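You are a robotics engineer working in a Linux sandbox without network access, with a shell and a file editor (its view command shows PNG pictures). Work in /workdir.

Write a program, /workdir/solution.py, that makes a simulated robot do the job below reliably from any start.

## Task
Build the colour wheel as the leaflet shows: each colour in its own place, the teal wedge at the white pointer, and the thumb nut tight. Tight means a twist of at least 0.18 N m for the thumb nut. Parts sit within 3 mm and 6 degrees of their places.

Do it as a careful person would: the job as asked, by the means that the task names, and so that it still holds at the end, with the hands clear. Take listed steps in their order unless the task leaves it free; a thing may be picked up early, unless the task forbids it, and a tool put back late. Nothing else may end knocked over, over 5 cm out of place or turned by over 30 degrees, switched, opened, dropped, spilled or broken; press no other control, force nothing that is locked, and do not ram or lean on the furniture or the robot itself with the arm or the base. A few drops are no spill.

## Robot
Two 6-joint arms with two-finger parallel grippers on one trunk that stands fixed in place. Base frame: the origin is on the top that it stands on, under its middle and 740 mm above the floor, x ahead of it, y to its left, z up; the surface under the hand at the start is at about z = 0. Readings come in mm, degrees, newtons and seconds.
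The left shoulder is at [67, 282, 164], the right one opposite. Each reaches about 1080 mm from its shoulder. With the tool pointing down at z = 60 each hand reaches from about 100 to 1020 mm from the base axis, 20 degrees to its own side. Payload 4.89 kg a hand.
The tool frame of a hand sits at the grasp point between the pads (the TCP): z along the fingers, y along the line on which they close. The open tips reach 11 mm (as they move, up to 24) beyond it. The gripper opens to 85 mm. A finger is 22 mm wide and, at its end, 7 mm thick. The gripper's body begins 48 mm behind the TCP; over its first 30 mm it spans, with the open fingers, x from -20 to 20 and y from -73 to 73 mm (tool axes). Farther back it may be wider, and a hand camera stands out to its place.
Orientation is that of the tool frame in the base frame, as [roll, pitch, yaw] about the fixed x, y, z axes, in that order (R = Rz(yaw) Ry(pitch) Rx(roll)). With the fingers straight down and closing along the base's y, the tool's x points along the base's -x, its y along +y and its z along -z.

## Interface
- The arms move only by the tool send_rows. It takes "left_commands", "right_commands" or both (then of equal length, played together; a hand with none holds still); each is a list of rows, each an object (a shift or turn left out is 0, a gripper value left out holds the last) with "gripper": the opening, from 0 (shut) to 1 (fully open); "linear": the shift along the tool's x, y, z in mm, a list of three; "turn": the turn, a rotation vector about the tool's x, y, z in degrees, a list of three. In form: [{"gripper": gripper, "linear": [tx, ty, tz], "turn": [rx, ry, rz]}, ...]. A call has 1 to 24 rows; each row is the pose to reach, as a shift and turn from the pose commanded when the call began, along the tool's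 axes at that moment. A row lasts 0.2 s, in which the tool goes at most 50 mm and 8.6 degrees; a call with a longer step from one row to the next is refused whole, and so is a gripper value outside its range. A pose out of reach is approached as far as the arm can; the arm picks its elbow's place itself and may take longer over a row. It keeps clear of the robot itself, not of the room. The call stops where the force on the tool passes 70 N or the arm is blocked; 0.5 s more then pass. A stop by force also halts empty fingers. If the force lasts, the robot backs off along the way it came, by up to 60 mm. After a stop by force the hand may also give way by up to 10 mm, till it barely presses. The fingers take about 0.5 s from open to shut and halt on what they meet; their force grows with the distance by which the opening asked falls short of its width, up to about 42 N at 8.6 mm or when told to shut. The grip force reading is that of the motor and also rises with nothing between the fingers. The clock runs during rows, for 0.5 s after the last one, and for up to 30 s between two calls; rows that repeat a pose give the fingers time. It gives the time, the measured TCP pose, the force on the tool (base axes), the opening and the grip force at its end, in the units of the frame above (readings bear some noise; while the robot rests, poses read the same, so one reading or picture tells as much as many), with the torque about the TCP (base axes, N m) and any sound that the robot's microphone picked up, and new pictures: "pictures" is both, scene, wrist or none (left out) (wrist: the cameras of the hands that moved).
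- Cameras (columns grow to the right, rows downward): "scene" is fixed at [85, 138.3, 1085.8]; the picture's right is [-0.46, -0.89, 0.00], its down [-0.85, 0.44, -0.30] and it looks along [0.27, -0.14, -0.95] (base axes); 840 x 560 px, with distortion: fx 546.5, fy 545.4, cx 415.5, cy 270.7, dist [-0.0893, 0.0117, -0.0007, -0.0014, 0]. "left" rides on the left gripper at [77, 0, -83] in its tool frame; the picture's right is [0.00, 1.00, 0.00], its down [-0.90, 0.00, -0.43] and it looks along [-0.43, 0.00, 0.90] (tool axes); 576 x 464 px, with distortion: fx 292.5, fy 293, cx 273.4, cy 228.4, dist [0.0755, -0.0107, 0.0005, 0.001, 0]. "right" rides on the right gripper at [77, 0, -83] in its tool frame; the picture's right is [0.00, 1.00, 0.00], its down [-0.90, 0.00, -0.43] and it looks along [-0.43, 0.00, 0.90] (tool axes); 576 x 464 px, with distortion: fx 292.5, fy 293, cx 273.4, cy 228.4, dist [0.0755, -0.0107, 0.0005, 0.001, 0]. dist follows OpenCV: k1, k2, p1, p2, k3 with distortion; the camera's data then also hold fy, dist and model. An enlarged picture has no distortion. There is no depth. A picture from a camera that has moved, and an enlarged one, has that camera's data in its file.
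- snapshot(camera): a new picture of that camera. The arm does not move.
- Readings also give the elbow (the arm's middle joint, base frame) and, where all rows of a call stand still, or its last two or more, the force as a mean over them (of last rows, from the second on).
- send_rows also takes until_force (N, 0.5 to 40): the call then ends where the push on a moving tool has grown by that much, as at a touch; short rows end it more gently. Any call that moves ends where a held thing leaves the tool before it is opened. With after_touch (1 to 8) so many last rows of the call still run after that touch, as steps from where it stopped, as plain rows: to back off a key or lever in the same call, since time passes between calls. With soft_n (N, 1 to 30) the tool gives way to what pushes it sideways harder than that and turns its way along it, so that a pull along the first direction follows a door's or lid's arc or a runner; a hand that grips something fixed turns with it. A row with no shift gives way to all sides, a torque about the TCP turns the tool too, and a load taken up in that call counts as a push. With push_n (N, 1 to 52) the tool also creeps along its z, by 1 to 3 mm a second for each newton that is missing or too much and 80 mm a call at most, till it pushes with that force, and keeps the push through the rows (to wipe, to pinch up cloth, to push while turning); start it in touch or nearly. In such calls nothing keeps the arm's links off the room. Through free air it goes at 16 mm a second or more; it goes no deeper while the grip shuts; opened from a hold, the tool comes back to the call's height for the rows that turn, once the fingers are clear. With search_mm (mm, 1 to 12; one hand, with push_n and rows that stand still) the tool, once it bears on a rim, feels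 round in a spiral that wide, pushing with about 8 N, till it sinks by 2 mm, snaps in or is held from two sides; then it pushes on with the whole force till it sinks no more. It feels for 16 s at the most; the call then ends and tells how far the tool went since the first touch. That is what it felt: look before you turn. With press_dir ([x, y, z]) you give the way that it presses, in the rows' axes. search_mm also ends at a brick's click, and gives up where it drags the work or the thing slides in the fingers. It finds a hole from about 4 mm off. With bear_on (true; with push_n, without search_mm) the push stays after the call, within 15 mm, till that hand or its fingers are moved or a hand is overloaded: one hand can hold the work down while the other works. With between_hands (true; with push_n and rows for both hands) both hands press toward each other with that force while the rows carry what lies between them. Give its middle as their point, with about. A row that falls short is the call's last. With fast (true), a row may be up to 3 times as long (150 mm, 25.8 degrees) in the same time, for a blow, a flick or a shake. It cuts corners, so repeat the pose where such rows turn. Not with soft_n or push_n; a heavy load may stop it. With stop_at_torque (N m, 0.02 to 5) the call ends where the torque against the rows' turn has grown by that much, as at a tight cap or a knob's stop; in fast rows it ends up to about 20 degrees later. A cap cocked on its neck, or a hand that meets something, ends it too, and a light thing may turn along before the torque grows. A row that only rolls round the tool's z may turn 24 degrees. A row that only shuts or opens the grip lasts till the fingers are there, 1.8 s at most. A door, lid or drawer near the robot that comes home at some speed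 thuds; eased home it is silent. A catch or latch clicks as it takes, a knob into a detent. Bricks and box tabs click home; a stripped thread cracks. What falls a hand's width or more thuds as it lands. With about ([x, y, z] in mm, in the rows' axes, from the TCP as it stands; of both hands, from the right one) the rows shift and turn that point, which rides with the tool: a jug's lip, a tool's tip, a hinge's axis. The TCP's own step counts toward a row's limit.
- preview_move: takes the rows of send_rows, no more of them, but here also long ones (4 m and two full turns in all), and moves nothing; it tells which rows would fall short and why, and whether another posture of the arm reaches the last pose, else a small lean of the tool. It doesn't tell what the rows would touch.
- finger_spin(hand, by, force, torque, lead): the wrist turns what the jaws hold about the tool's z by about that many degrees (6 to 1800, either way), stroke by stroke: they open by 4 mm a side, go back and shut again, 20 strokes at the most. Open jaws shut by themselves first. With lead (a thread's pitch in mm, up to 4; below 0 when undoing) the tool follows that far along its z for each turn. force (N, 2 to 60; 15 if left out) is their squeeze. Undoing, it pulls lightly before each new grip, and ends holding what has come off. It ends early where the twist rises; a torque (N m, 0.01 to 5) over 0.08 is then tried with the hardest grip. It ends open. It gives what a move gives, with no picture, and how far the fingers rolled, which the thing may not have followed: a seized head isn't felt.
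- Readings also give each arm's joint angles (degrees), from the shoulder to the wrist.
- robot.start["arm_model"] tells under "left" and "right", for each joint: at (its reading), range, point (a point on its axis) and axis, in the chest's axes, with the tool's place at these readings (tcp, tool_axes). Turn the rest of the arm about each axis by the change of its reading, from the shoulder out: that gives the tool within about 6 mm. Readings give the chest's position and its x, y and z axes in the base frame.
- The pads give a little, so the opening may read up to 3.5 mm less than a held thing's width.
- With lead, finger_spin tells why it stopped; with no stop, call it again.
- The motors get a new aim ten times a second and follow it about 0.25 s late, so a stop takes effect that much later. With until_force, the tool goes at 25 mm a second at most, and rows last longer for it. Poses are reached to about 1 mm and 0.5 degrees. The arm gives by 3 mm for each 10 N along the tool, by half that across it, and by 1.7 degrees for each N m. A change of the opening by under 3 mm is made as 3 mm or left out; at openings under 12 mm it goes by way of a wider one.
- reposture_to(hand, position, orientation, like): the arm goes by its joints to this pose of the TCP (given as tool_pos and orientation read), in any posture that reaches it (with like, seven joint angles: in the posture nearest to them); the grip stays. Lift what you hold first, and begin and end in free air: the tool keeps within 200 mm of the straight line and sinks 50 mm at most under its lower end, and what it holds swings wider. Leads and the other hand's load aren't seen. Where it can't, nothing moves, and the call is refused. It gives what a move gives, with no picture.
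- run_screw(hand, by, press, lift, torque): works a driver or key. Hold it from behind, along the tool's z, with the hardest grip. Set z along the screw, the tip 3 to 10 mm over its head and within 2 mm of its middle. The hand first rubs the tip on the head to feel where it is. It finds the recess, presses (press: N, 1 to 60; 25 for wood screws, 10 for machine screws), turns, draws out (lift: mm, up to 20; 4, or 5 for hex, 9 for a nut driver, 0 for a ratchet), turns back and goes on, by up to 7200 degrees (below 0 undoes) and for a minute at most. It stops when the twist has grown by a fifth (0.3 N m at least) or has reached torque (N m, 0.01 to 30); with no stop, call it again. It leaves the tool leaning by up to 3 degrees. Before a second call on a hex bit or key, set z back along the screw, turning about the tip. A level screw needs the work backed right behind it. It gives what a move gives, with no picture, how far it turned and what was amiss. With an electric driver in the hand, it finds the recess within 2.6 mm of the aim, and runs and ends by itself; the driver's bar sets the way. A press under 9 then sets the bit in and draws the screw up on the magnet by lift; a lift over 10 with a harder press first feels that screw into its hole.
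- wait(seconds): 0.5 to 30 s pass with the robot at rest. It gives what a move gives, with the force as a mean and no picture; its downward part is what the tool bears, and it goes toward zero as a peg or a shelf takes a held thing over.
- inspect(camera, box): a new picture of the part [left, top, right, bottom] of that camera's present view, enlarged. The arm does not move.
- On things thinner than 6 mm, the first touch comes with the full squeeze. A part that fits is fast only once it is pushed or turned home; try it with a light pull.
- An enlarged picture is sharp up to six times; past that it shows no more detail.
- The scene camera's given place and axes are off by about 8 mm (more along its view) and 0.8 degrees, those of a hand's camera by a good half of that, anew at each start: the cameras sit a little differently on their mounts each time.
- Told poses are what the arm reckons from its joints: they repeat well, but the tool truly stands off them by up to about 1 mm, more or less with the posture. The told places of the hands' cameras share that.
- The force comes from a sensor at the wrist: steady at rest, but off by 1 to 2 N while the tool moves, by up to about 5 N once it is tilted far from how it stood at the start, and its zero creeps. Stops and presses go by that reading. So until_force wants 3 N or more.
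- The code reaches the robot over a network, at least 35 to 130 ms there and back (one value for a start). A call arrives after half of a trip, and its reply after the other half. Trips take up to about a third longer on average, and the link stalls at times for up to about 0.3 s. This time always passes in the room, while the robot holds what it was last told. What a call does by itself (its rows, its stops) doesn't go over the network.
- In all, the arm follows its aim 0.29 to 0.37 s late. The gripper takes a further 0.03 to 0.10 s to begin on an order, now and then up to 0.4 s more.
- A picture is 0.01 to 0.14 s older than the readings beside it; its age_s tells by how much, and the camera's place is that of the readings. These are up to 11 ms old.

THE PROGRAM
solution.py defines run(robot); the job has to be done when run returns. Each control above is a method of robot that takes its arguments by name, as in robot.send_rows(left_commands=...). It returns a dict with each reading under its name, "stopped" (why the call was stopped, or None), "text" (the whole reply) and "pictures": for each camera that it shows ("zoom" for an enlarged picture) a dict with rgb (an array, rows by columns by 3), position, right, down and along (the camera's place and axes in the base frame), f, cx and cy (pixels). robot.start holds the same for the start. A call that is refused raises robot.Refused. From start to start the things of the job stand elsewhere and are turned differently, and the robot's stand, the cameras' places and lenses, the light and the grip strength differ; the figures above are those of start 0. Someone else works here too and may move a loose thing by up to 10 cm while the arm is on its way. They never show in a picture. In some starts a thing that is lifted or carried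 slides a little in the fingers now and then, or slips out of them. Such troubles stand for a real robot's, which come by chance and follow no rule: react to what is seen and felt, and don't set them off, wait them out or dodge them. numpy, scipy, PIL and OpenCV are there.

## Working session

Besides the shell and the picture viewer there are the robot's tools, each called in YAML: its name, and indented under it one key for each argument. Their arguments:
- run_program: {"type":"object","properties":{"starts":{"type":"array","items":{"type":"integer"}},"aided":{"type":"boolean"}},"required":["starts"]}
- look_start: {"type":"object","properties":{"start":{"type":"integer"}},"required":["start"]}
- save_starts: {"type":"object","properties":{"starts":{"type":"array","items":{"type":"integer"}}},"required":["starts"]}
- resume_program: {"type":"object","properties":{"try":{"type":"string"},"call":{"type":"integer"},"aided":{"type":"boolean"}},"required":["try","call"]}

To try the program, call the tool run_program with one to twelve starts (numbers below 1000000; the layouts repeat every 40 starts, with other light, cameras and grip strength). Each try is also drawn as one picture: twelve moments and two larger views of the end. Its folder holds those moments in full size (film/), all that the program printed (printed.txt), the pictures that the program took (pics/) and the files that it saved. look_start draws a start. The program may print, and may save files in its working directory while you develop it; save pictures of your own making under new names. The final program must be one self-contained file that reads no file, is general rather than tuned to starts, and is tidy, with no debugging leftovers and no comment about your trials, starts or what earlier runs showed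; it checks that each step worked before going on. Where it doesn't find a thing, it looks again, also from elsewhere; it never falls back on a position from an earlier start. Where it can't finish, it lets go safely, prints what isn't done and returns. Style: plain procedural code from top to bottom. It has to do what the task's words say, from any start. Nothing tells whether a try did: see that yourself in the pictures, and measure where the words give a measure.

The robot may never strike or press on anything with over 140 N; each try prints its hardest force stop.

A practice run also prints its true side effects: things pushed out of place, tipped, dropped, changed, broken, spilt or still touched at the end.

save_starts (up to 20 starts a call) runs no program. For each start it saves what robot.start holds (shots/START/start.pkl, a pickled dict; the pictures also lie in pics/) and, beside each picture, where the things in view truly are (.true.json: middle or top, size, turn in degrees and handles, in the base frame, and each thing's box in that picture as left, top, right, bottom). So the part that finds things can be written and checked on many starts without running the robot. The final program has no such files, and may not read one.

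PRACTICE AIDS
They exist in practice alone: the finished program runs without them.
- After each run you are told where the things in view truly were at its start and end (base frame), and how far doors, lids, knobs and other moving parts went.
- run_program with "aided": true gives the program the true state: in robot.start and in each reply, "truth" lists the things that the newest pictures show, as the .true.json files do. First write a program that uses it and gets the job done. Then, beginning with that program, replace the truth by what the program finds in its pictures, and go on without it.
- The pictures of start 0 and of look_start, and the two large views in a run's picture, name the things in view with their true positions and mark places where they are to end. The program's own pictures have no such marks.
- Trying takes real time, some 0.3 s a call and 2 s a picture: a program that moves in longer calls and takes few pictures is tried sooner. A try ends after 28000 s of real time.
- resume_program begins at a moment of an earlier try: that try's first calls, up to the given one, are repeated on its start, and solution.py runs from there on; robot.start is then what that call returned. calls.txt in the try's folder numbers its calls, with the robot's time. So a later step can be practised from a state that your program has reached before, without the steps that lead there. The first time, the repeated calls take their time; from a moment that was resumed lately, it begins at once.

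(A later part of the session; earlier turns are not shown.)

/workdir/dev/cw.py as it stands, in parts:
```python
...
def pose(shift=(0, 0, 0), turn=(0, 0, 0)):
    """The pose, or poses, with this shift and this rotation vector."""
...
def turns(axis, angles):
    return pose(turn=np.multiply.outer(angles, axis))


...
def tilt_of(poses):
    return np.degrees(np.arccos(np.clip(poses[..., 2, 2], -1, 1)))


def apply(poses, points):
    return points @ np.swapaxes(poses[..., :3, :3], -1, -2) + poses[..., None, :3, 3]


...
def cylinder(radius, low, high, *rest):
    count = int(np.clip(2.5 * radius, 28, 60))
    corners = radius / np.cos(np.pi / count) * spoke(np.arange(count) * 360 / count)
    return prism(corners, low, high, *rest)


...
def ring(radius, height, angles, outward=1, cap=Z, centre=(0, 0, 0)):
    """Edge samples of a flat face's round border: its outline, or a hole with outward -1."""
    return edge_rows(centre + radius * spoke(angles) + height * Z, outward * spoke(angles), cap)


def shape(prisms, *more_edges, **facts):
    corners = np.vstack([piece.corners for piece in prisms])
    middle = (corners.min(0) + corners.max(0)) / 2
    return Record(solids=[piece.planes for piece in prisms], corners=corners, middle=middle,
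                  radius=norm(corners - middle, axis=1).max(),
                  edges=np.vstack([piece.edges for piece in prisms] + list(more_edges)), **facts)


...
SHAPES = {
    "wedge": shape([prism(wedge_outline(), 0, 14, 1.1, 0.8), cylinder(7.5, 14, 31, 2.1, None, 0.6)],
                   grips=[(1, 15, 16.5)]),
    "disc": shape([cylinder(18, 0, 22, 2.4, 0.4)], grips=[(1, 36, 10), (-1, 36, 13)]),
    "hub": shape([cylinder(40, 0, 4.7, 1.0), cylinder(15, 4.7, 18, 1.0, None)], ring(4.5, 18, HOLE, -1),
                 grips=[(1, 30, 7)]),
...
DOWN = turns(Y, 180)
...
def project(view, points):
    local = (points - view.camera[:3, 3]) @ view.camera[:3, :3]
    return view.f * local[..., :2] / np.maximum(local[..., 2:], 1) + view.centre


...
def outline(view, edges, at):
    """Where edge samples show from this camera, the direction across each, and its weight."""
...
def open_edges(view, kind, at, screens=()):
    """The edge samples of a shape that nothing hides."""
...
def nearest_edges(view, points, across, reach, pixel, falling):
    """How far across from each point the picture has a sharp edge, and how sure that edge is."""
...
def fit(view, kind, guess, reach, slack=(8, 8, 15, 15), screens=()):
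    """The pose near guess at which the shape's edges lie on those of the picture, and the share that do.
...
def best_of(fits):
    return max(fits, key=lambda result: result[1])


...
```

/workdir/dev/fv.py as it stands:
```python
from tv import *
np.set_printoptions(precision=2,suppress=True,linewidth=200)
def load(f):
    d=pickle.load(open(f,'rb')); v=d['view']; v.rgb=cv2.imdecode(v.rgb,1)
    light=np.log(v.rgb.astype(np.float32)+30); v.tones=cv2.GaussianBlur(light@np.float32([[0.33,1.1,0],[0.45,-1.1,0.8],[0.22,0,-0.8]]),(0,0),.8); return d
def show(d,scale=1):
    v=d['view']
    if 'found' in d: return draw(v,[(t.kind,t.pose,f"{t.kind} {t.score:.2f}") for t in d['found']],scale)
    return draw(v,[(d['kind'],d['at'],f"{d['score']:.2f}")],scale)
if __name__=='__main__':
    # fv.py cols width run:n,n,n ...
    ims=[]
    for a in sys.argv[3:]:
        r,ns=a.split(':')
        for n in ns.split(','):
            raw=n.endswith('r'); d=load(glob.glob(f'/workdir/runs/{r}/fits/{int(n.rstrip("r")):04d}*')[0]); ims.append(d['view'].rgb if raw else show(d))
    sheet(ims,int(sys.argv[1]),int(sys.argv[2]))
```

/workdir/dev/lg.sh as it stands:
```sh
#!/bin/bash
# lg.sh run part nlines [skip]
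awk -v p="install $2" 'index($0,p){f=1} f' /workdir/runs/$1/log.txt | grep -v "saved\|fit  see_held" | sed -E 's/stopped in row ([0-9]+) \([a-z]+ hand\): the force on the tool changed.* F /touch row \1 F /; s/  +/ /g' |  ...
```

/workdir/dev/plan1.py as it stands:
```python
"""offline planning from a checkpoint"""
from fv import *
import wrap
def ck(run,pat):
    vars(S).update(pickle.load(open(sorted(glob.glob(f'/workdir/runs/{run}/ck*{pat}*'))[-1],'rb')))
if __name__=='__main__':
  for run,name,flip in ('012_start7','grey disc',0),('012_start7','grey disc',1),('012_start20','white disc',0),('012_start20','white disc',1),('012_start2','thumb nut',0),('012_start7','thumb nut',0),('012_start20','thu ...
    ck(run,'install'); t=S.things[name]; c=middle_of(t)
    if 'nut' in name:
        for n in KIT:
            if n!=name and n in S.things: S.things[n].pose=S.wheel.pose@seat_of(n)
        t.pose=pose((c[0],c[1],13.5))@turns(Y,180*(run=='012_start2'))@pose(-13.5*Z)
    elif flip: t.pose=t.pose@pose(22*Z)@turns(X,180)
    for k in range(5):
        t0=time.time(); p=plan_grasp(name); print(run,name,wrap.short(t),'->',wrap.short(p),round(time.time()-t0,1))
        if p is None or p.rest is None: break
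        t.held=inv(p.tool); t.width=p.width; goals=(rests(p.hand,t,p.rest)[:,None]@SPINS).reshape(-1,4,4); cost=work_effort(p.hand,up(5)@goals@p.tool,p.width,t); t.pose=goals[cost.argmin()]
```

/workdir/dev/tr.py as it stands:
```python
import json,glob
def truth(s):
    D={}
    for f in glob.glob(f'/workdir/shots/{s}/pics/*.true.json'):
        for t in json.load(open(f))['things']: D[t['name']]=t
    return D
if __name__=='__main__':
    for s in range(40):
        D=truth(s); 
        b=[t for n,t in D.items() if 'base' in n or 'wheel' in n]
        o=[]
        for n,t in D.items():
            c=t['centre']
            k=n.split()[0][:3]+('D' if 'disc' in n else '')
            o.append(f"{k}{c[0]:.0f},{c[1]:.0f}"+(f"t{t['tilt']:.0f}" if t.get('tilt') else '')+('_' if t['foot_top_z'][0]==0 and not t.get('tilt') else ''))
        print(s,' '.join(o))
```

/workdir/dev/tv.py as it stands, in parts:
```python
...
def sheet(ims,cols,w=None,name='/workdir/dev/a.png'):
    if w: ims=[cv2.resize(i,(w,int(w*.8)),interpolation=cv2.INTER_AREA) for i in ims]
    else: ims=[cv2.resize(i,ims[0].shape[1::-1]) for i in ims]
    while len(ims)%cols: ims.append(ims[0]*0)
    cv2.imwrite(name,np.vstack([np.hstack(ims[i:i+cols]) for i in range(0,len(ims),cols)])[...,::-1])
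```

View /workdir/runs/014_start0/film.png

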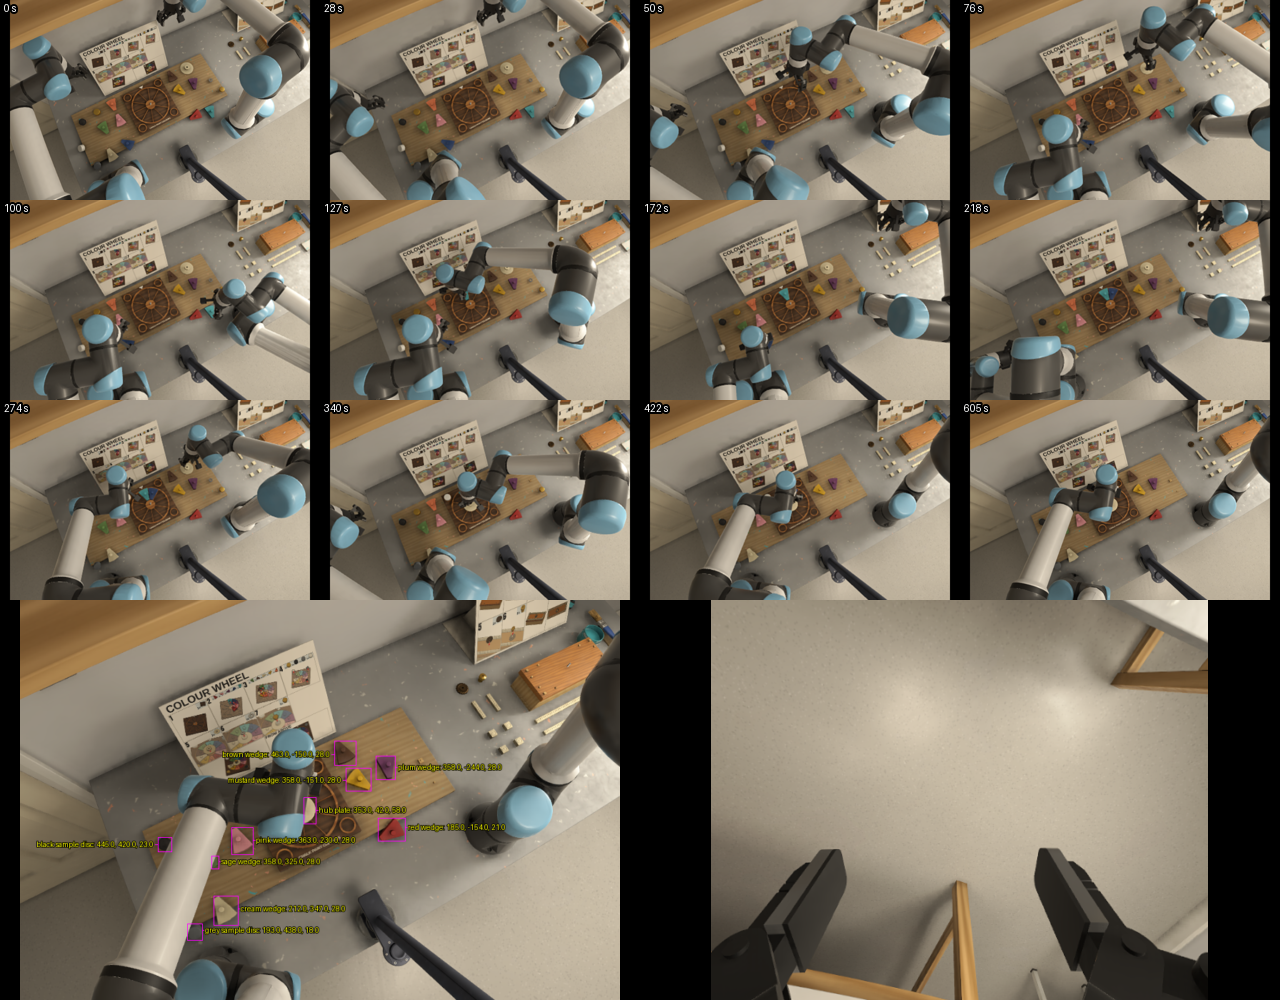

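```bash
cd /workdir/dev; W=220 ./lg.sh 014_start2 "thumb" 45; echo; W=220 ./lg.sh 014_start13 "thumb" 50
```

```text
 219 351.7 install thumb nut
 219 351.7 spot thumb nut [ 145.1 -342.6 13.5] 210 170
 222 356.2 = detect [nut[ 148. -343.5 13.5]t180 s0.46 c[-14. 5. 26.]] 
 222 356.2 = spot True 
 222 356.2 = plan_grasp plan(right cost 61 rest 90 w16 lean 142 U[ 11. 109. 37. 35. 107. 157.]) 
 222 356.2 pick thumb nut plan(right cost 61 rest 90 w16 lean 142 U[ 11. 109. 37. 35. 107. 157
 225 363.2 fit 47 pick nut s0.56 d [-0.66 0.38 1.48] r [-0. 0. 0.8]
 230 370.6 = pick True 
 230 370.6 put_down right nut[ 147.3 -343.1 15. ]t180 s0.46 c[-14. 5. 26.] 90
 232 372.7 = travel False 
 234 374.8 = travel False 
 236 376.9 = travel False 
 238 378.9 = travel False 
 238 378.9 = carry None 
 238 378.9 = put_down None 
 238 378.9 = install False cpu2.1
 238 378.9 END cpu 46

 207 345.3 install thumb nut
 207 345.3 spot thumb nut [ 89.9 -48.4 13.5] 210 170
 211 353.0 = detect [] 
 211 353.0 = spot False 
 211 353.0 spot thumb nut [ 89.9 -48.4 13.5] 360 380
 214 356.6 = detect [nut[ 90.6 -47.4 13.5]t180 s0.67 c[ 7. 2. 26.]] 
 214 356.6 = spot True 
 214 356.6 spot thumb nut [ 90.6 -47.4 13.5] 210 170
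 217 360.0 = detect [nut[ 90.2 -48. 13.5]t180 s0.45 c[11. 3. 28.]] 
 217 360.0 = spot True 
 217 360.0 = plan_grasp plan(left cost 73 rest 90 w16 lean 130 U[-54. 407. 35. 44. 63. -25.]) 
 217 360.0 pick thumb nut plan(left cost 73 rest 90 w16 lean 130 U[-54. 407. 35. 44. 63. -25.
 222 373.0 fit 47 pick nut s0.46 d [1.02 0.13 0.34] r [-0. 0. 0.1]
 226 379.8 = pick True 
 226 379.8 put_down left nut[ 91.2 -47.8 13.9]t180 s0.45 c[11. 3. 28.] 90
 229 385.0 fit 48 see_held nut s0.81 d [ 0.48 -8.31 0.42] r [0.3 0.1 0.8]
 231 386.6 ! send_rows touch row 14 F [2.4, -1.2, 0.0] T [0.05, 0.3, 0.21] P [237.7, 75.7, 40.6] w 18.2
 232 390.9 = feel False 
 234 393.6 = put_down None 
 234 393.6 spot thumb nut [234.7 89.6 26.6] 210 170
 237 396.8 = detect [nut[235.1 99.4 25.5]t0 s0.43 c[-22. 7. 28.]] 
 237 396.8 = spot True cpu1.1
 237 396.8 = plan_grasp plan(left cost 10 rest None w30 lean 0 U[ -40. 340. 51. 0. 90. -136.]) 
 237 396.8 pick thumb nut plan(left cost 10 rest None w30 lean 0 U[ -40. 340. 51. 0. 90.
 240 400.9 fit 50 pick nut s0.42 d [ 0.74 -0.36 -0.21] r [0. 0. 0.3]
 240 400.9 = pick False 
 240 400.9 spot thumb nut [235.1 99.4 25.5] 210 170
 243 403.7 = detect [nut[235.3 99.2 25.5]t0 s0.44 c[-21. 7. 28.]] 
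 243 403.7 = spot True 
 243 403.7 = plan_grasp plan(left cost 10 rest None w30 lean 0 U[ -40. 340. 51. 0. 90. -128.]) 
 243 403.7 pick thumb nut plan(left cost 10 rest None w30 lean 0 U[ -40. 340. 51. 0. 90.
 246 406.7 fit 52 pick nut s0.41 d [-0.2 -0.01 -0.16] r [ 0. -0. 0.]
 246 406.7 = pick False 
 246 406.7 spot thumb nut [235.3 99.2 25.5] 210 170
 249 409.6 = detect [nut[235.3 99.4 25.5]t0 s0.41 c[-21. 5. 28.]] 
 249 409.6 = spot True 
 249 409.6 = plan_grasp plan(left cost 10 rest None w30 lean 0 U[ -40. 340. 51. 0. 90. -130.]) 
 249 409.6 pick thumb nut plan(left cost 10 rest None w30 lean 0 U[ -40. 340. 51. 0. 90.
 252 413.2 fit 54 pick nut s0.41 d [ 0. -0.16 -0.14] r [ 0. -0. 0.1]
 252 413.2 = pick False 
 252 413.2 spot thumb nut [235.3 99.4 25.5] 210 170
 255 416.0 = detect [nut[235.3 99.4 25.5]t0 s0.43 c[-21. 6. 27.]] 
 255 416.0 = spot True 
 255 416.0 = plan_grasp plan(left cost 10 rest None w30 lean 0 U[ -40. 340. 51. 0. 90. -127.]) 
 255 416.0 pick thumb nut plan(left cost 10 rest None w30 lean 0 U[ -40. 340. 51. 0. 90.
 258 419.7 fit 56 pick nut s0.42 d [-0.29 -0.41 -0.07] r [ 0. -0. 0.6]
 258 419.7 = pick False 
 258 419.7 spot thumb nut [235.3 99.4 25.5] 210 170
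 261 422.5 = detect [nut[235.3 99.5 25.5]t0 s0.41 c[-20. 6. 28.]] cpu1.1
 261 422.5 = spot True cpu1.4
```

```bash
cd /workdir/dev; for s in 0 1 2 10 13 34; do echo == $s; grep -h "home_in\|sank\|search\|first touch\|left the tool\|holds False\|= pick False\|= put_in False\|check_seat False\|  install\| install " ../runs/014_start$s/log.txt | grep -v "= install" | sed -E 's/  +/ /g; s/stopped in row 2 \([a-z]+ hand\)://; s/; the commanded pose is now the measured one//; s/ F \[.*//' | cut -c1-150 | awk '{printf "%s%s", ($3=="install"?"\n":" | "), $0}' | sed -E 's/\| [0-9]+ [0-9.]+ /| /g'; echo; done
```

```text
== 0

 53 94.7 install teal wedge |  77 135.5 home_in 4 [0.06 0.21 0.06] |  80 138.6 ! send_rows  it sank and bears again, or is held from two sides | the right tool went since the first touch: [-0.3, -1.9, -6.6]
 84 147.9 install navy wedge |  112 199.0 home_in 5 [-0.32 -0.1 -0.67]
 118 207.3 install white disc |  143 253.1 home_in 5 [-0.48 0.57 -0.02] |  146 256.2 ! send_rows  it sank and bears again, or is held from two sides | the left tool went since the first touch: [0.7, 0.5, -6.0]
 150 263.8 install hub plate |  174 301.5 home_in 3 [0.01 0.06 0.07]
 180 312.3 install washer |  205 354.9 home_in 5 [-0.05 -0.38 0.03]
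 211 363.7 install thumb nut |  240 422.2 home_in 5 [-0.31 -0.5 0.15] |  243 424.8 ! send_rows  it sank and bears again, or is held from two sides | the left tool went since the first touch: [-2.0, 1.9, -3.7]
== 1

 53 90.3 install teal wedge |  76 126.5 home_in 3 [ 0.1 -0.03 -0.14]
 82 133.9 install navy wedge |  110 178.4 home_in 5 [ 0.12 0.2 -0.32]
 116 186.1 install white disc |  140 224.4 home_in 4 [-0.08 0.12 -0.26]
 146 232.3 install hub plate |  172 273.3 home_in 5 [-0.52 -0.08 0.78]
 179 284.7 install washer |  201 317.5 home_in 2 [ 0.08 -0.02 -0.01]
 207 325.9 install thumb nut |  235 378.4 home_in 4 [-0.16 0.07 0.37] |  238 380.8 ! send_rows  it sank and bears again, or is held from two sides | the left tool went since the first touch: [-2.7, 2.3, -3.2]
== 2

 55 99.4 install teal wedge |  67 122.3 ! send_rows stopped in row 13 (right hand): the held thing left the tool | |  68 126.5 = put_in False  |  68 126.5 holds False 0.0 15 |  68 126.5 holds False 0.0 15 |  93 162.0 home_in 5 [-0.17 0.91 0.2 ]
 99 170.0 install navy wedge |  125 209.6 home_in 3 [-0.03 0.14 0.09]
 131 217.6 install white disc |  153 250.7 home_in 2 [-0.05 -0.16 0.22]
 159 258.7 install hub plate |  184 297.0 home_in 4 [-0.06 -0.08 -0.37]
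 190 307.5 install washer |  213 343.0 home_in 3 [-0.08 0.03 0.31]
 219 351.7 install thumb nut
== 10

 58 115.1 install teal wedge |  83 157.4 home_in 1 [0.09 0.04 0.37]
 89 165.7 install navy wedge |  110 194.7 home_in 1 [ 0.12 -0.1 -0.12]
 116 202.7 install white disc |  138 234.8 home_in 2 [ 0.12 -0.03 0.1 ] |  141 238.3 ! send_rows  it sank and bears again, or is held from two sides | the left tool went since the first touch: [-0.6, -1.2, -0.2]
 145 248.5 install hub plate |  173 297.7 home_in 4 [ 0.02 -0.1 0.36]
 180 309.0 install washer |  208 357.3 home_in 5 [ 0.01 -0.41 -0.4 ]
 214 365.6 install thumb nut |  243 420.4 home_in 5 [-0.34 0.02 -0.4 ] |  246 422.8 ! send_rows  it sank and bears again, or is held from two sides | the left tool went since the first touch: [-2.3, 1.1, -3.8]
== 13

 60 125.4 install teal wedge |  82 160.6 home_in 1 [ 0.02 0.18 -0.69]
 88 168.1 install navy wedge |  110 200.4 home_in 2 [-0.16 -0.12 -0.34] |  113 203.3 ! send_rows  it sank and bears again, or is held from two sides | the left tool went since the first touch: [1.6, 0.7, -4.7]
 117 214.1 install white disc |  141 249.1 home_in 4 [0.03 0.14 0.08]
 147 256.7 install hub plate |  172 294.8 home_in 5 [0.15 0.19 0.31]
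 179 305.5 install washer |  201 337.5 home_in 2 [-0.1 0.15 -0.02]
 207 345.3 install thumb nut |  240 400.9 = pick False  |  246 406.7 = pick False  |  252 413.2 = pick False  |  258 419.7 = pick False  |  264 427.2 = pick False  |  270 433.0 = pick False  |  276 439.0 = pick False 
== 34

 55 96.6 install teal wedge |  80 140.3 home_in 5 [ 0.11 -0.22 -0.56]
 85 147.3 install navy wedge |  109 180.4 home_in 1 [ 0.14 -0.05 0.1 ]
 115 188.6 install white disc |  137 220.9 home_in 2 [-0.15 0.02 0. ]
 143 228.9 install hub plate |  166 261.6 home_in 2 [-0.12 0.05 -0.02]
 172 271.5 install washer |  196 309.8 home_in 4 [ 0.19 0.08 -0.16]
 202 318.3 install thumb nut |  244 381.9 home_in 4 [-0. -0.09 0.21] |  247 384.3 ! send_rows None | the right tool went since the first touch: [-0.3, -0.1, -2.7]
```

```bash
cd /workdir/dev; export OMP_NUM_THREADS=1 OPENBLAS_NUM_THREADS=1; for s in 1 10 34; do W=230 ./lg.sh 014_start$s "thumb" 100 | sed -n '/put_in/,$p' | grep -v "see_wheel None\|finger_spin"; done; python3 - <<'E'
from plan1 import *
for s in 0,1,10,34:
    ck(f'014_start{s}','tighten'); t=S.things['thumb nut']; print(s,t.pose[:3,3].round(2),tilt_of(t.pose).round(2),t.held[:3,3].round(2),[ (h,S.wheel_for[h][:3,3].round(2)) for h in S.hands])
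E
python3 fv.py 4 400 014_start13:47,48,50,52 014_start2:47 014_start0:45,48,50
```

```text
 221 357.6 put_in left thumb nut
 224 362.1 fit 46 see_held nut s0.78 d [1.62 0.75 0.17] r [ 1.7 -1.1 0.7]
 226 363.3 fit 47 see_wheel wheel s0.90 d [-0.09 -0.01 -0.25] r [ 0. -0.1 0. ]
 229 366.2 fit 48 see_held nut s0.83 d [ 0.05 0.12 -0. ] r [ 0.4 -0.4 -0. ]
 231 367.4 fit 49 see_wheel wheel s0.88 d [-0.01 -0.19 0.15] r [ 0. -0.1 0. ]
 235 378.4 home_in 4 [-0.16 0.07 0.37]
 236 378.4 ! send_rows touch row 4 F [-0.1, 0.1, 0.9] T [-0.08, -0.1, -0.01] P [355.0, 40.6, 125.5] w 30.0
 237 380.8 = feel False 
 238 380.8 ! send_rows stopped in row 2 (left hand): it sank and bears again, or is held from two sides; the commanded pose is now the measured one | the left tool went since the first touch: [-2.7, 2.3, -3.2] F [-0.2, 0.6, 1.1] T
 238 389.9 = put_in True 
 238 389.9 tighten left
 245 568.2 fit 50 check_seat nut s0.50 d [-0.61 1.25 -0.26] r [-0.2 -0.1 0. ]
 245 568.2 = check_seat True 
 245 568.2 = tighten True 
 245 568.2 = install True cpu2.0
 245 568.2 END cpu 43
 228 395.6 put_in left thumb nut
 231 400.7 fit 46 see_held nut s0.78 d [-1.24 0.76 3.38] r [ 0. -0.5 -0.8]
 233 401.9 fit 47 see_wheel wheel s0.88 d [-0.06 -0.01 0. ] r [0.1 0. 0. ]
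 236 405.1 fit 48 see_held nut s0.83 d [-0.08 0.25 0.34] r [ 0.3 -0.2 -0.9]
 238 406.4 fit 49 see_wheel wheel s0.89 d [-0.04 -0.15 0.35] r [0.1 0. 0. ]
 243 420.4 home_in 5 [-0.34 0.02 -0.4 ]
 244 420.4 ! send_rows touch row 4 F [-0.1, -0.3, -0.4] T [0.06, -0.01, 0.02] P [356.7, 239.3, 121.4] w 29.2
 245 422.8 = feel False 
 246 422.8 ! send_rows stopped in row 2 (left hand): it sank and bears again, or is held from two sides; the commanded pose is now the measured one | the left tool went since the first touch: [-2.3, 1.1, -3.8] F [-0.1, -0.8, -0.8]
 246 429.6 = put_in True 
 246 429.6 tighten left
 253 603.2 fit 50 check_seat nut s0.46 d [-0.84 0.17 -0.08] r [ 0.2 -0.1 0. ]
 253 603.2 = check_seat True 
 253 603.2 = tighten True 
 253 603.2 = install True cpu2.4
 253 603.2 END cpu 45
 230 361.3 put_in right thumb nut
 233 365.3 fit 49 see_held nut s0.83 d [ 0.55 -0.34 2.03] r [ 0.4 0.9 -0.4]
 235 366.5 fit 50 see_wheel wheel s0.93 d [0.24 0.14 0.16] r [ 0.1 -0.1 -0. ]
 238 369.6 fit 51 see_held nut s0.86 d [-0.11 -0.28 0.42] r [-0.1 0.7 0.2]
 240 370.7 fit 52 see_wheel wheel s0.95 d [ 0.01 0. -0.2 ] r [ 0. -0.1 0. ]
 244 381.9 home_in 4 [-0. -0.09 0.21]
 245 381.9 ! send_rows touch row 4 F [-1.5, -0.6, 0.0] T [-0.08, -0.17, 0.0] P [304.7, -9.9, 120.0] w 29.6
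 246 384.3 = feel False 
 247 384.3 ! send_rows None | the right tool went since the first touch: [-0.3, -0.1, -2.7] F [-5.0, 1.8, 4.7] T [0.06, 0.11, -0.02] P [304.4, -10.1, 117.3] w 28.7
 247 401.6 = put_in True 
 247 401.6 tighten right
 254 565.0 fit 53 check_seat nut s0.61 d [-0.94 -0.61 -0.17] r [ 0.1 -0.3 -0. ]
 254 565.0 = check_seat True 
 254 565.0 = tighten True 
 254 565.0 = install True cpu4.1
 254 565.0 END cpu 47
0 [353.51  41.37  81.65] 0.57 [-0.34  0.41 37.75] [('left', array([355.36,  39.75,  -0.1 ])), ('right', array([355.77,  40.41,  -0.14]))]
1 [354.16  43.    82.8 ] 1.27 [-0.56  1.8  39.29] [('left', array([355.13,  40.59,   0.  ])), ('right', array([354.69,  40.52,   0.12]))]
10 [353.11 240.99  81.76] 1.07 [ 1.65 -0.2  35.73] [('left', array([355.21, 240.07,   0.29])), ('right', array([355.47, 240.07,  -0.  ]))]
34 [305.31 -10.34  80.31] 1.23 [ 0.75 -0.07 36.99] [('left', array([305.08, -11.44,   0.04])), ('right', array([305.89, -10.02,  -0.27]))]
```

View /workdir/dev/a.png

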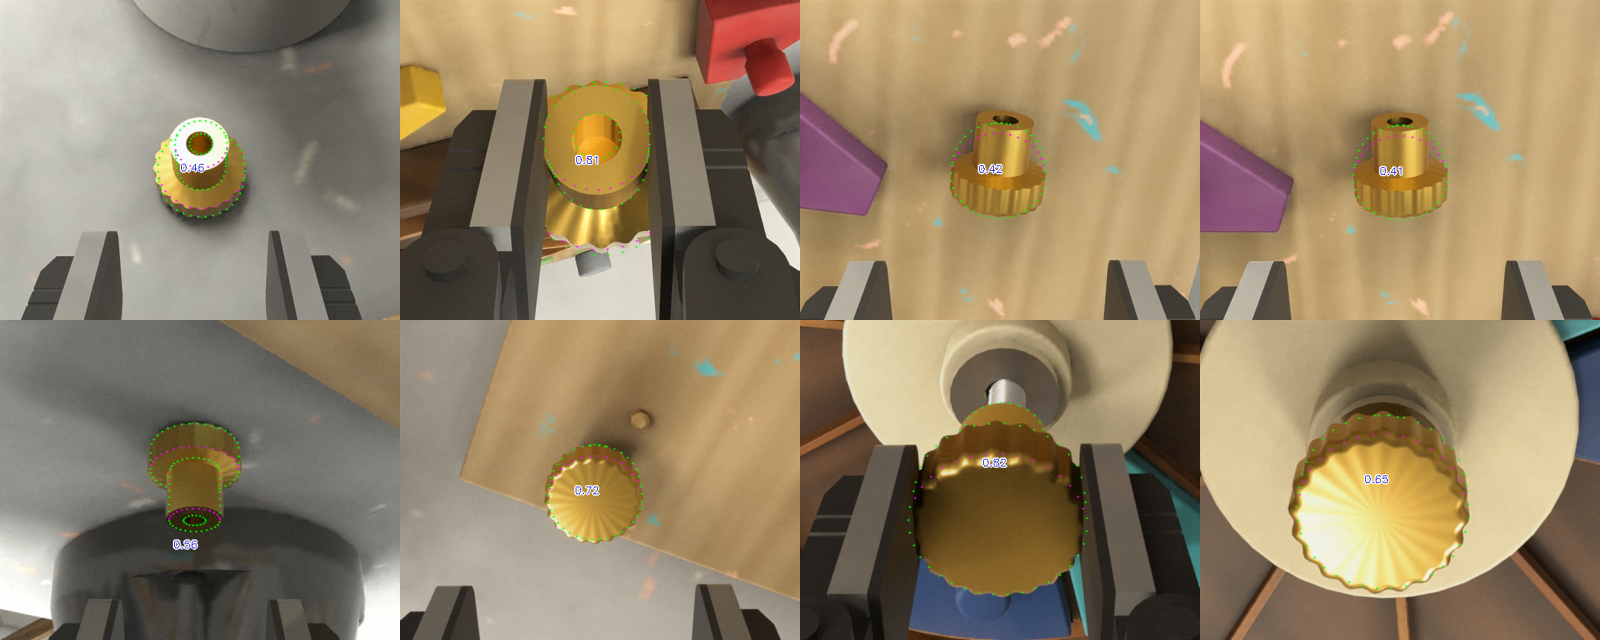

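```bash
cd /workdir/dev; export OMP_NUM_THREADS=1 OPENBLAS_NUM_THREADS=1; cat tv.py | head -40; cat > n1.py <<'E'
from fv import *
import cw
def ld(r,n):
    d=load(glob.glob(f'/workdir/runs/{r}/fits/{n:04d}*')[0])
    if 'S' in d: vars(S).update(d['S'])
    return d
def marks(v,kind,at,scale=1.5):
    im=cv2.resize(v.rgb,None,fx=scale,fy=scale,interpolation=cv2.INTER_CUBIC)
    pixel=norm(at[:3,3]-v.camera[:3,3])/v.f
    p,a,w=outline(v,open_edges(v,kind,at),at); off,sure=nearest_edges(v,p,a,max(3*pixel,1),pixel,False)
    for q,q2,s,ww in zip(project(v,p),project(v,p+off[:,None]*a),sure,w):
        cv2.circle(im,tuple(((q+.5)*scale).astype(int)),2,(0,255,0) if ww==1 else (255,0,255),-1); cv2.circle(im,tuple(((q2+.5)*scale).astype(int)),1+int(s>.5),(255,0,0) if s<.5 else (0,0,255),-1)
    c=(project(v,apply(at,SHAPES[kind].middle))[0]*scale).astype(int); h=int(26/pixel*scale)
    im=cv2.copyMakeBorder(im,h,h,h,h,0); return im[c[1]:c[1]+2*h,c[0]:c[0]+2*h]
if __name__=='__main__':
    ims=[]
    for r,n,c in ('014_start13',49,(235,99,25.5)),('014_start13',50,(235,99,25.5)),('014_start13',47,(91,-48,13.5)),('014_start13',44,(91,-48,13.5)),('014_start13',46,(91,-48,13.5)),('014_start2',47,(147.5,-343,13.5)):
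        d=ld(r,n); v=d['view']; res=[]
        for dx in -4,0,4:
            for dy in -4,0,4:
                res.append(fit(v,'nut',pose(np.add(c,(dx,dy,0)))@DOWN@pose(-13.5*Z),4,(8,.1,.2,15)))
        at,s=best_of(res); print(r,n,np.round([x[1] for x in res],2),apply(at,SHAPES['nut'].middle).round(1),'pixel',norm(at[:3,3]-v.camera[:3,3])/v.f)
        ims.append(marks(v,'nut',at,2.5))
    sheet(ims,3,520)
E
python3 n1.py
```

```text
import pickle,glob,time,sys
import cw
from cw import *
def loadrun(f):
    D=pickle.load(open(f,'rb')); S.mount=D['mount']; S.skew={h:np.eye(4) for h in SIDE}; S.things=[]; S.board_tones={h:np.zeros(3) for h in SIDE}; S.aim={h:arm_at(h,parks(h)[1:2])[0][0] for h in SIDE}; S.wheel=Record(kind='wheel',pose=pose(D['B'])); return D
def V(v): return view_of(v['p'],v['hand'],v['opening'])
def draw(view,items,scale=1):
    im=cv2.resize(view.rgb,None,fx=scale,fy=scale,interpolation=cv2.INTER_CUBIC)
    for kind,at,txt in items:
        P,a,w=outline(view,open_edges(view,kind,at),at)
        for p,ww in zip((project(view,P)+.5)*scale-.5,w): cv2.circle(im,(int(p[0]*16),int(p[1]*16)),12,(0,255,0) if ww==1 else (255,0,255),-1,cv2.LINE_AA,4)
        c=project(view,at[:3,3])*scale; cv2.putText(im,txt,(int(c[0])-30,int(c[1])+40),0,.5,(255,255,255),3); cv2.putText(im,txt,(int(c[0])-30,int(c[1])+40),0,.5,(0,0,200),1)
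    return im
def sheet(ims,cols,w=None,name='/workdir/dev/a.png'):
    if w: ims=[cv2.resize(i,(w,int(w*.8)),interpolation=cv2.INTER_AREA) for i in ims]
    else: ims=[cv2.resize(i,ims[0].shape[1::-1]) for i in ims]
    while len(ims)%cols: ims.append(ims[0]*0)
    cv2.imwrite(name,np.vstack([np.hstack(ims[i:i+cols]) for i in range(0,len(ims),cols)])[...,::-1])
014_start13 49 [0.28 0.22 0.18 0.26 0.24 0.25 0.21 0.15 0.15] [[231.2  95.3  25.5]] pixel 0.28360746520113284
014_start13 50 [0.23 0.22 0.22 0.27 0.2  0.22 0.22 0.18 0.25] [[234.5  95.2  25.5]] pixel 0.20933088928186677
014_start13 47 [0.13 0.43 0.18 0.47 0.44 0.44 0.22 0.47 0.19] [[ 90.8 -48.8  13.5]] pixel 0.2123152333903174
014_start13 44 [0.16 0.46 0.43 0.44 0.43 0.44 0.19 0.21 0.12] [[ 90.3 -47.8  13.5]] pixel 0.2796403125803407
014_start13 46 [0.15 0.44 0.44 0.44 0.45 0.47 0.24 0.22 0.12] [[ 90.4 -47.9  13.5]] pixel 0.27853261093905046
014_start2 47 [0.49 0.55 0.24 0.49 0.53 0.3  0.26 0.37 0.39] [[ 144.6 -344.1   13.5]] pixel 0.22100028547734013
```

View /workdir/dev/a.png

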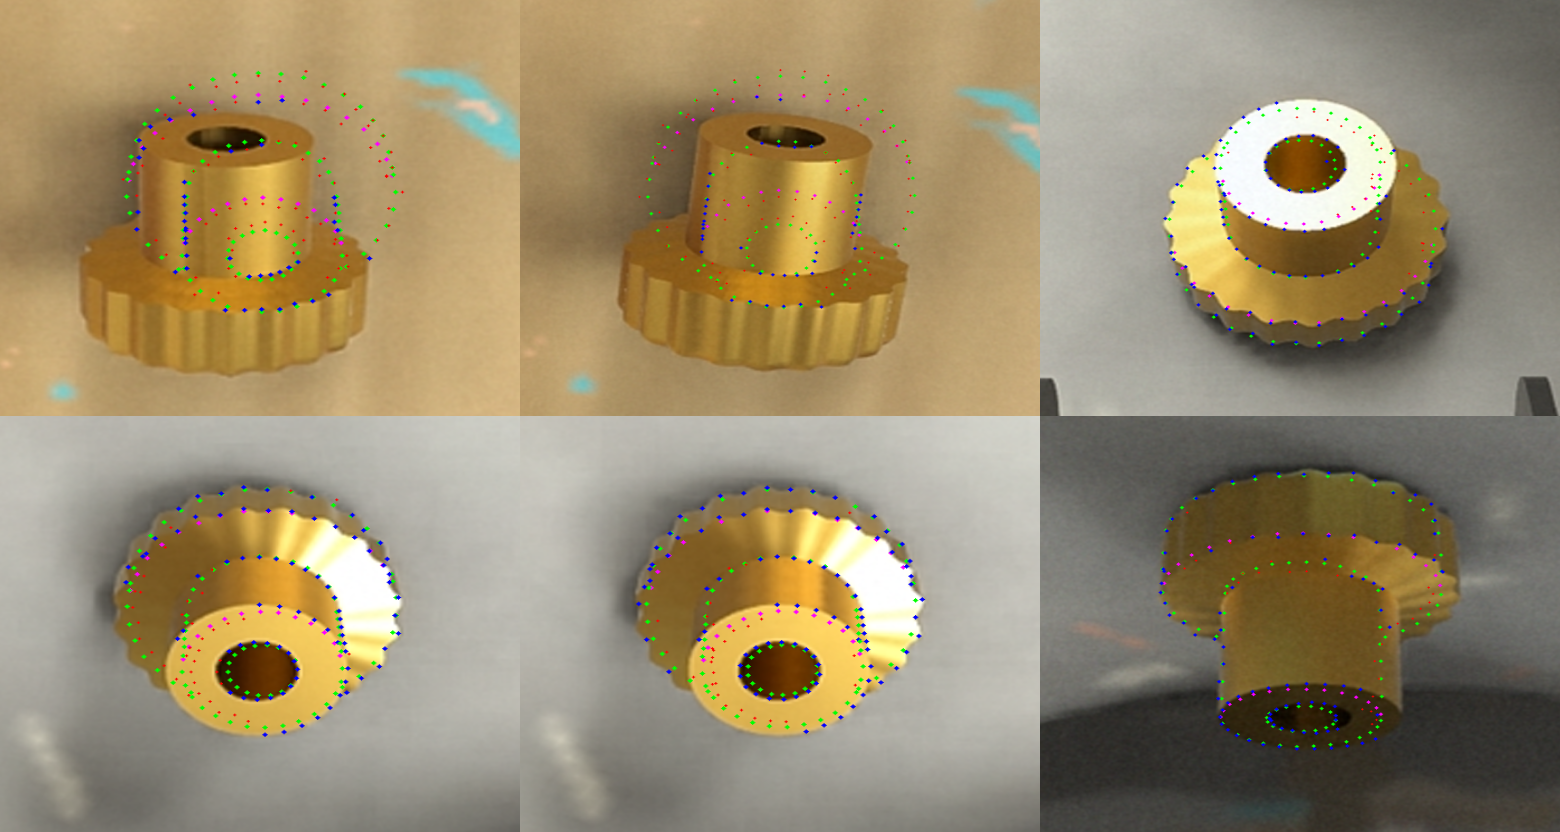

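```bash
cd /workdir/dev; export OMP_NUM_THREADS=1 OPENBLAS_NUM_THREADS=1; python3 -c "
from tr import *
print(truth(2)['thumb nut'])"; cat > n2.py <<'E'
from n1 import *
def model(rs=9,rh=14.6,zs=18,top=27,hole=4.1,rt=1.0,rf=0.3):
    return shape([cylinder(rh,zs,top,rt,rf),cylinder(rs,0,zs,0,0)],ring(hole,0,HOLE,-1,-Z),grips=[])
SHAPES['nut']=model()
cases=[]
for r,n,c in ('014_start13',47,(91,-48,13.5)),('014_start13',44,(91,-48,13.5)),('014_start2',47,(146,-343.5,13.5)):
    v=ld(r,n)['view']; cases.append((v,fit(v,'nut',pose(c)@DOWN@pose(-13.5*Z),4,(8,.1,.2,15))[0]))
for n in 49,50:
    v=ld('014_start13',n)['view']
    at,s=best_of(fit(v,'nut',pose((235+dx,97+dy,24))@turns(Z,y)@turns(Y,70)@pose(-13.5*Z),4,(8,3,15,15)) for y in range(0,360,20) for dx in(-3,3) for dy in (-3,3))
    print(s,apply(at,SHAPES['nut'].middle),tilt_of(at),apply(at,SHAPES['nut'].corners)[:,2].min()); cases.append((v,at))
for r,n in ('014_start13',48),('014_start0',45),('014_start0',48),('014_start34',51):
    d=ld(r,n); cases.append((d['view'],d['at']))
def ev(**k):
    SHAPES['nut']=model(**k); return np.array([fit(v,'nut',at,2,(3,1,3,5))[1] for v,at in cases])
print(ev())
for k,vals in dict(rs=(8.5,9,9.5),rh=(14.2,14.5,14.8,15.1),zs=(16,17,18,19),top=(26,27,28),hole=(3.8,4.1,4.4),rt=(0.3,1,1.6),rf=(0,0.5,1)).items():
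    for x in vals: e=ev(**{k:x}); print(k,x,e.round(2),e.mean().round(3))
SHAPES['nut']=model()
sheet([marks(v,'nut',fit(v,'nut',at,2,(3,1,3,5))[0],2.5) for v,at in cases[:6]],3,460)
E
python3 n2.py
```

```text
{'name': 'thumb nut', 'centre': [148.0, -342.0, 14.0], 'size': [30.0, 30.0, 27.0], 'yaw': 74.0, 'tilt': 180, 'foot_top_z': [0.0, 27.0]}
0.6981911335486094 [[235.32  98.77  25.37]] 89.62219351806338 10.745660724896437
0.5225213315538493 [[235.28  97.97  26.12]] 72.77434569540551 13.489236212357607
[0.79 0.76 0.69 0.69 0.54 0.79 0.75 0.82 0.84]
rs 8.5 [0.76 0.73 0.65 0.68 0.55 0.84 0.73 0.83 0.85] 0.737
rs 9 [0.79 0.76 0.69 0.69 0.54 0.79 0.75 0.82 0.84] 0.741
rs 9.5 [0.64 0.65 0.65 0.65 0.45 0.61 0.74 0.83 0.81] 0.672
rh 14.2 [0.71 0.68 0.68 0.67 0.52 0.77 0.62 0.82 0.84] 0.701
rh 14.5 [0.74 0.73 0.69 0.68 0.53 0.79 0.73 0.82 0.85] 0.729
rh 14.8 [0.83 0.8  0.68 0.72 0.55 0.84 0.83 0.86 0.8 ] 0.767
rh 15.1 [0.87 0.82 0.73 0.75 0.56 0.82 0.78 0.83 0.58] 0.749
zs 16 [0.84 0.8  0.77 0.82 0.54 0.78 0.82 0.82 0.73] 0.77
zs 17 [0.84 0.79 0.74 0.74 0.55 0.81 0.72 0.83 0.78] 0.754
zs 18 [0.79 0.76 0.69 0.69 0.54 0.79 0.75 0.82 0.84] 0.741
zs 19 [0.74 0.72 0.68 0.66 0.45 0.8  0.71 0.79 0.85] 0.711
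top 26 [0.76 0.74 0.67 0.57 0.5  0.8  0.72 0.79 0.86] 0.71
top 27 [0.79 0.76 0.69 0.69 0.54 0.79 0.75 0.82 0.84] 0.741
top 28 [0.79 0.78 0.66 0.64 0.55 0.8  0.8  0.78 0.57] 0.708
hole 3.8 [0.79 0.76 0.68 0.69 0.55 0.77 0.75 0.82 0.84] 0.738
hole 4.1 [0.79 0.76 0.69 0.69 0.54 0.79 0.75 0.82 0.84] 0.741
hole 4.4 [0.73 0.73 0.67 0.68 0.51 0.74 0.75 0.82 0.84] 0.719
rt 0.3 [0.78 0.77 0.68 0.7  0.54 0.79 0.76 0.8  0.77] 0.733
rt 1 [0.79 0.76 0.69 0.69 0.54 0.79 0.75 0.82 0.84] 0.741
rt 1.6 [0.75 0.75 0.71 0.67 0.52 0.79 0.75 0.82 0.86] 0.734
rf 0 [0.77 0.77 0.69 0.7  0.54 0.8  0.75 0.82 0.83] 0.741
rf 0.5 [0.78 0.75 0.69 0.67 0.54 0.79 0.72 0.82 0.85] 0.735
rf 1 [0.75 0.75 0.7  0.67 0.53 0.8  0.71 0.79 0.84] 0.726
```

View /workdir/dev/a.png

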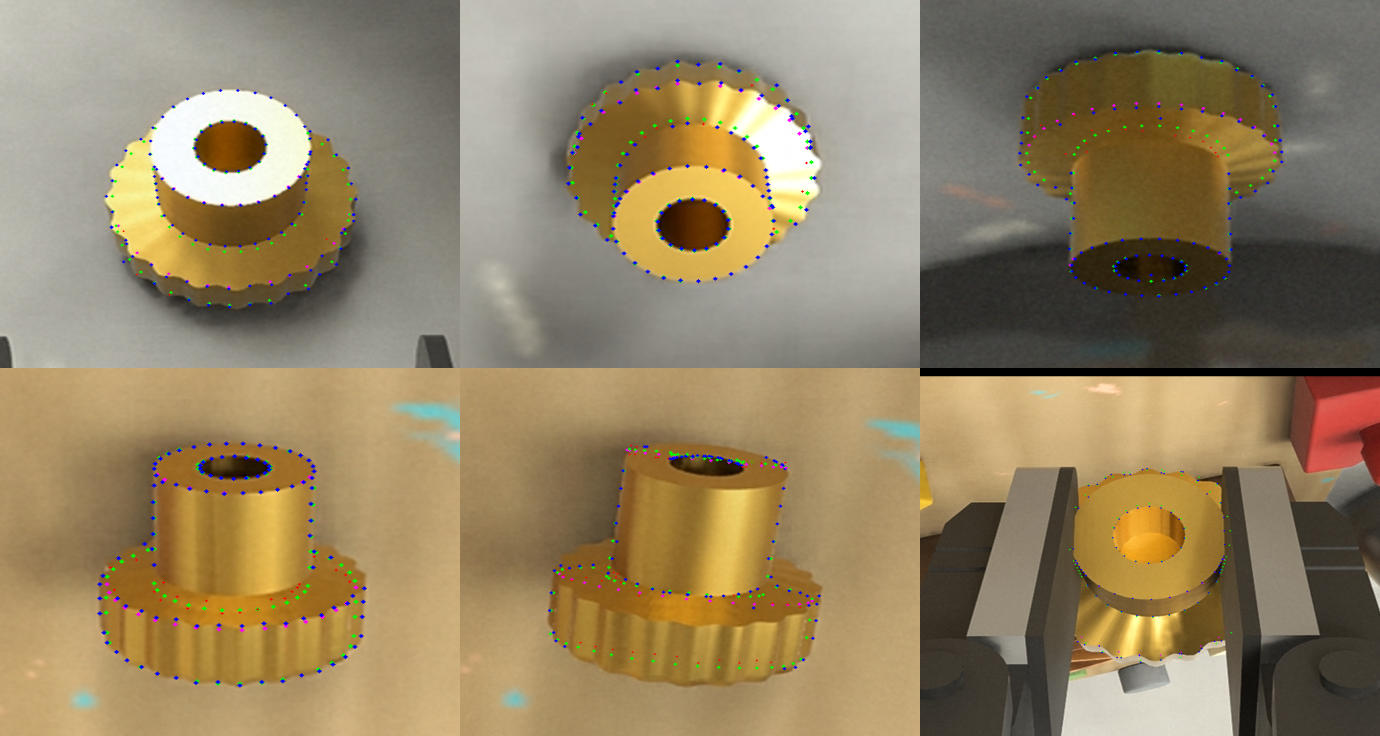

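```bash
cd /workdir/dev; export OMP_NUM_THREADS=1 OPENBLAS_NUM_THREADS=1; sed -i 's/^def model(.*/def model(rs=8.9,rh=14.8,zs=16,top=27,hole=4.0,rt=1.0,rf=0.3):/; s/for k,vals in dict(.*/for k,vals in dict(rs=(8.8,9),rh=(14.6,14.8,15),zs=(14.5,15,15.5,16,16.5),top=(26.5,27.5)).items():/; s/turns(Y,70)/turns(Y,90)/' n2.py; python3 n2.py; tail -12 ../runs/014_start2/calls.txt | cut -c1-400; ls ../runs/014_start2/ | head -20
```

```text
0.8235721120378929 [[234.94  98.87  25.07]] 89.22073390797705 10.282975910811615
0.8365633376583943 [[235.3   98.39  25.61]] 89.26043890742176 10.817661073247697
[0.88 0.81 0.8  0.81 0.84 0.85 0.79 0.81 0.67]
rs 8.8 [0.88 0.83 0.79 0.81 0.84 0.85 0.79 0.81 0.7 ] 0.811
rs 9 [0.88 0.82 0.8  0.83 0.85 0.79 0.79 0.8  0.64] 0.799
rh 14.6 [0.85 0.82 0.8  0.78 0.83 0.84 0.81 0.83 0.75] 0.813
rh 14.8 [0.88 0.81 0.8  0.81 0.84 0.85 0.79 0.81 0.67] 0.807
rh 15 [0.88 0.82 0.8  0.82 0.83 0.85 0.75 0.71 0.53] 0.778
zs 14.5 [0.84 0.81 0.73 0.68 0.69 0.84 0.74 0.66 0.63] 0.735
zs 15 [0.86 0.82 0.76 0.72 0.74 0.85 0.77 0.62 0.65] 0.754
zs 15.5 [0.88 0.82 0.79 0.75 0.77 0.85 0.78 0.79 0.66] 0.788
zs 16 [0.88 0.81 0.8  0.81 0.84 0.85 0.79 0.81 0.67] 0.807
zs 16.5 [0.88 0.82 0.79 0.82 0.8  0.88 0.78 0.83 0.73] 0.815
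top 26.5 [0.88 0.81 0.81 0.79 0.83 0.81 0.8  0.84 0.81] 0.82
top 27.5 [0.88 0.83 0.77 0.78 0.81 0.84 0.78 0.6  0.51] 0.757
227 367.3 s send_rows
228 368.6 s send_rows
229 369.6 s send_rows
230 370.6 s wait
231 371.6 s send_rows
232 372.7 s wait
233 373.7 s send_rows
234 374.8 s wait
235 375.8 s send_rows
236 376.9 s wait
237 377.8 s send_rows
238 378.9 s wait
calls.txt
ck_0055_install_teal_wedge.pkl
ck_0065_put_in_teal_wedge.pkl
ck_0078_put_in_teal_wedge.pkl
ck_0099_install_navy_wedge.pkl
ck_0109_put_in_navy_wedge.pkl
ck_0131_install_white_disc.pkl
ck_0141_put_in_white_disc.pkl
ck_0159_install_hub_plate.pkl
ck_0169_put_in_hub_plate.pkl
ck_0190_install_washer.pkl
ck_0200_put_in_washer.pkl
ck_0219_install_thumb_nut.pkl
film
film.png
fits
log.txt
pics
printed.txt
solution.py
```

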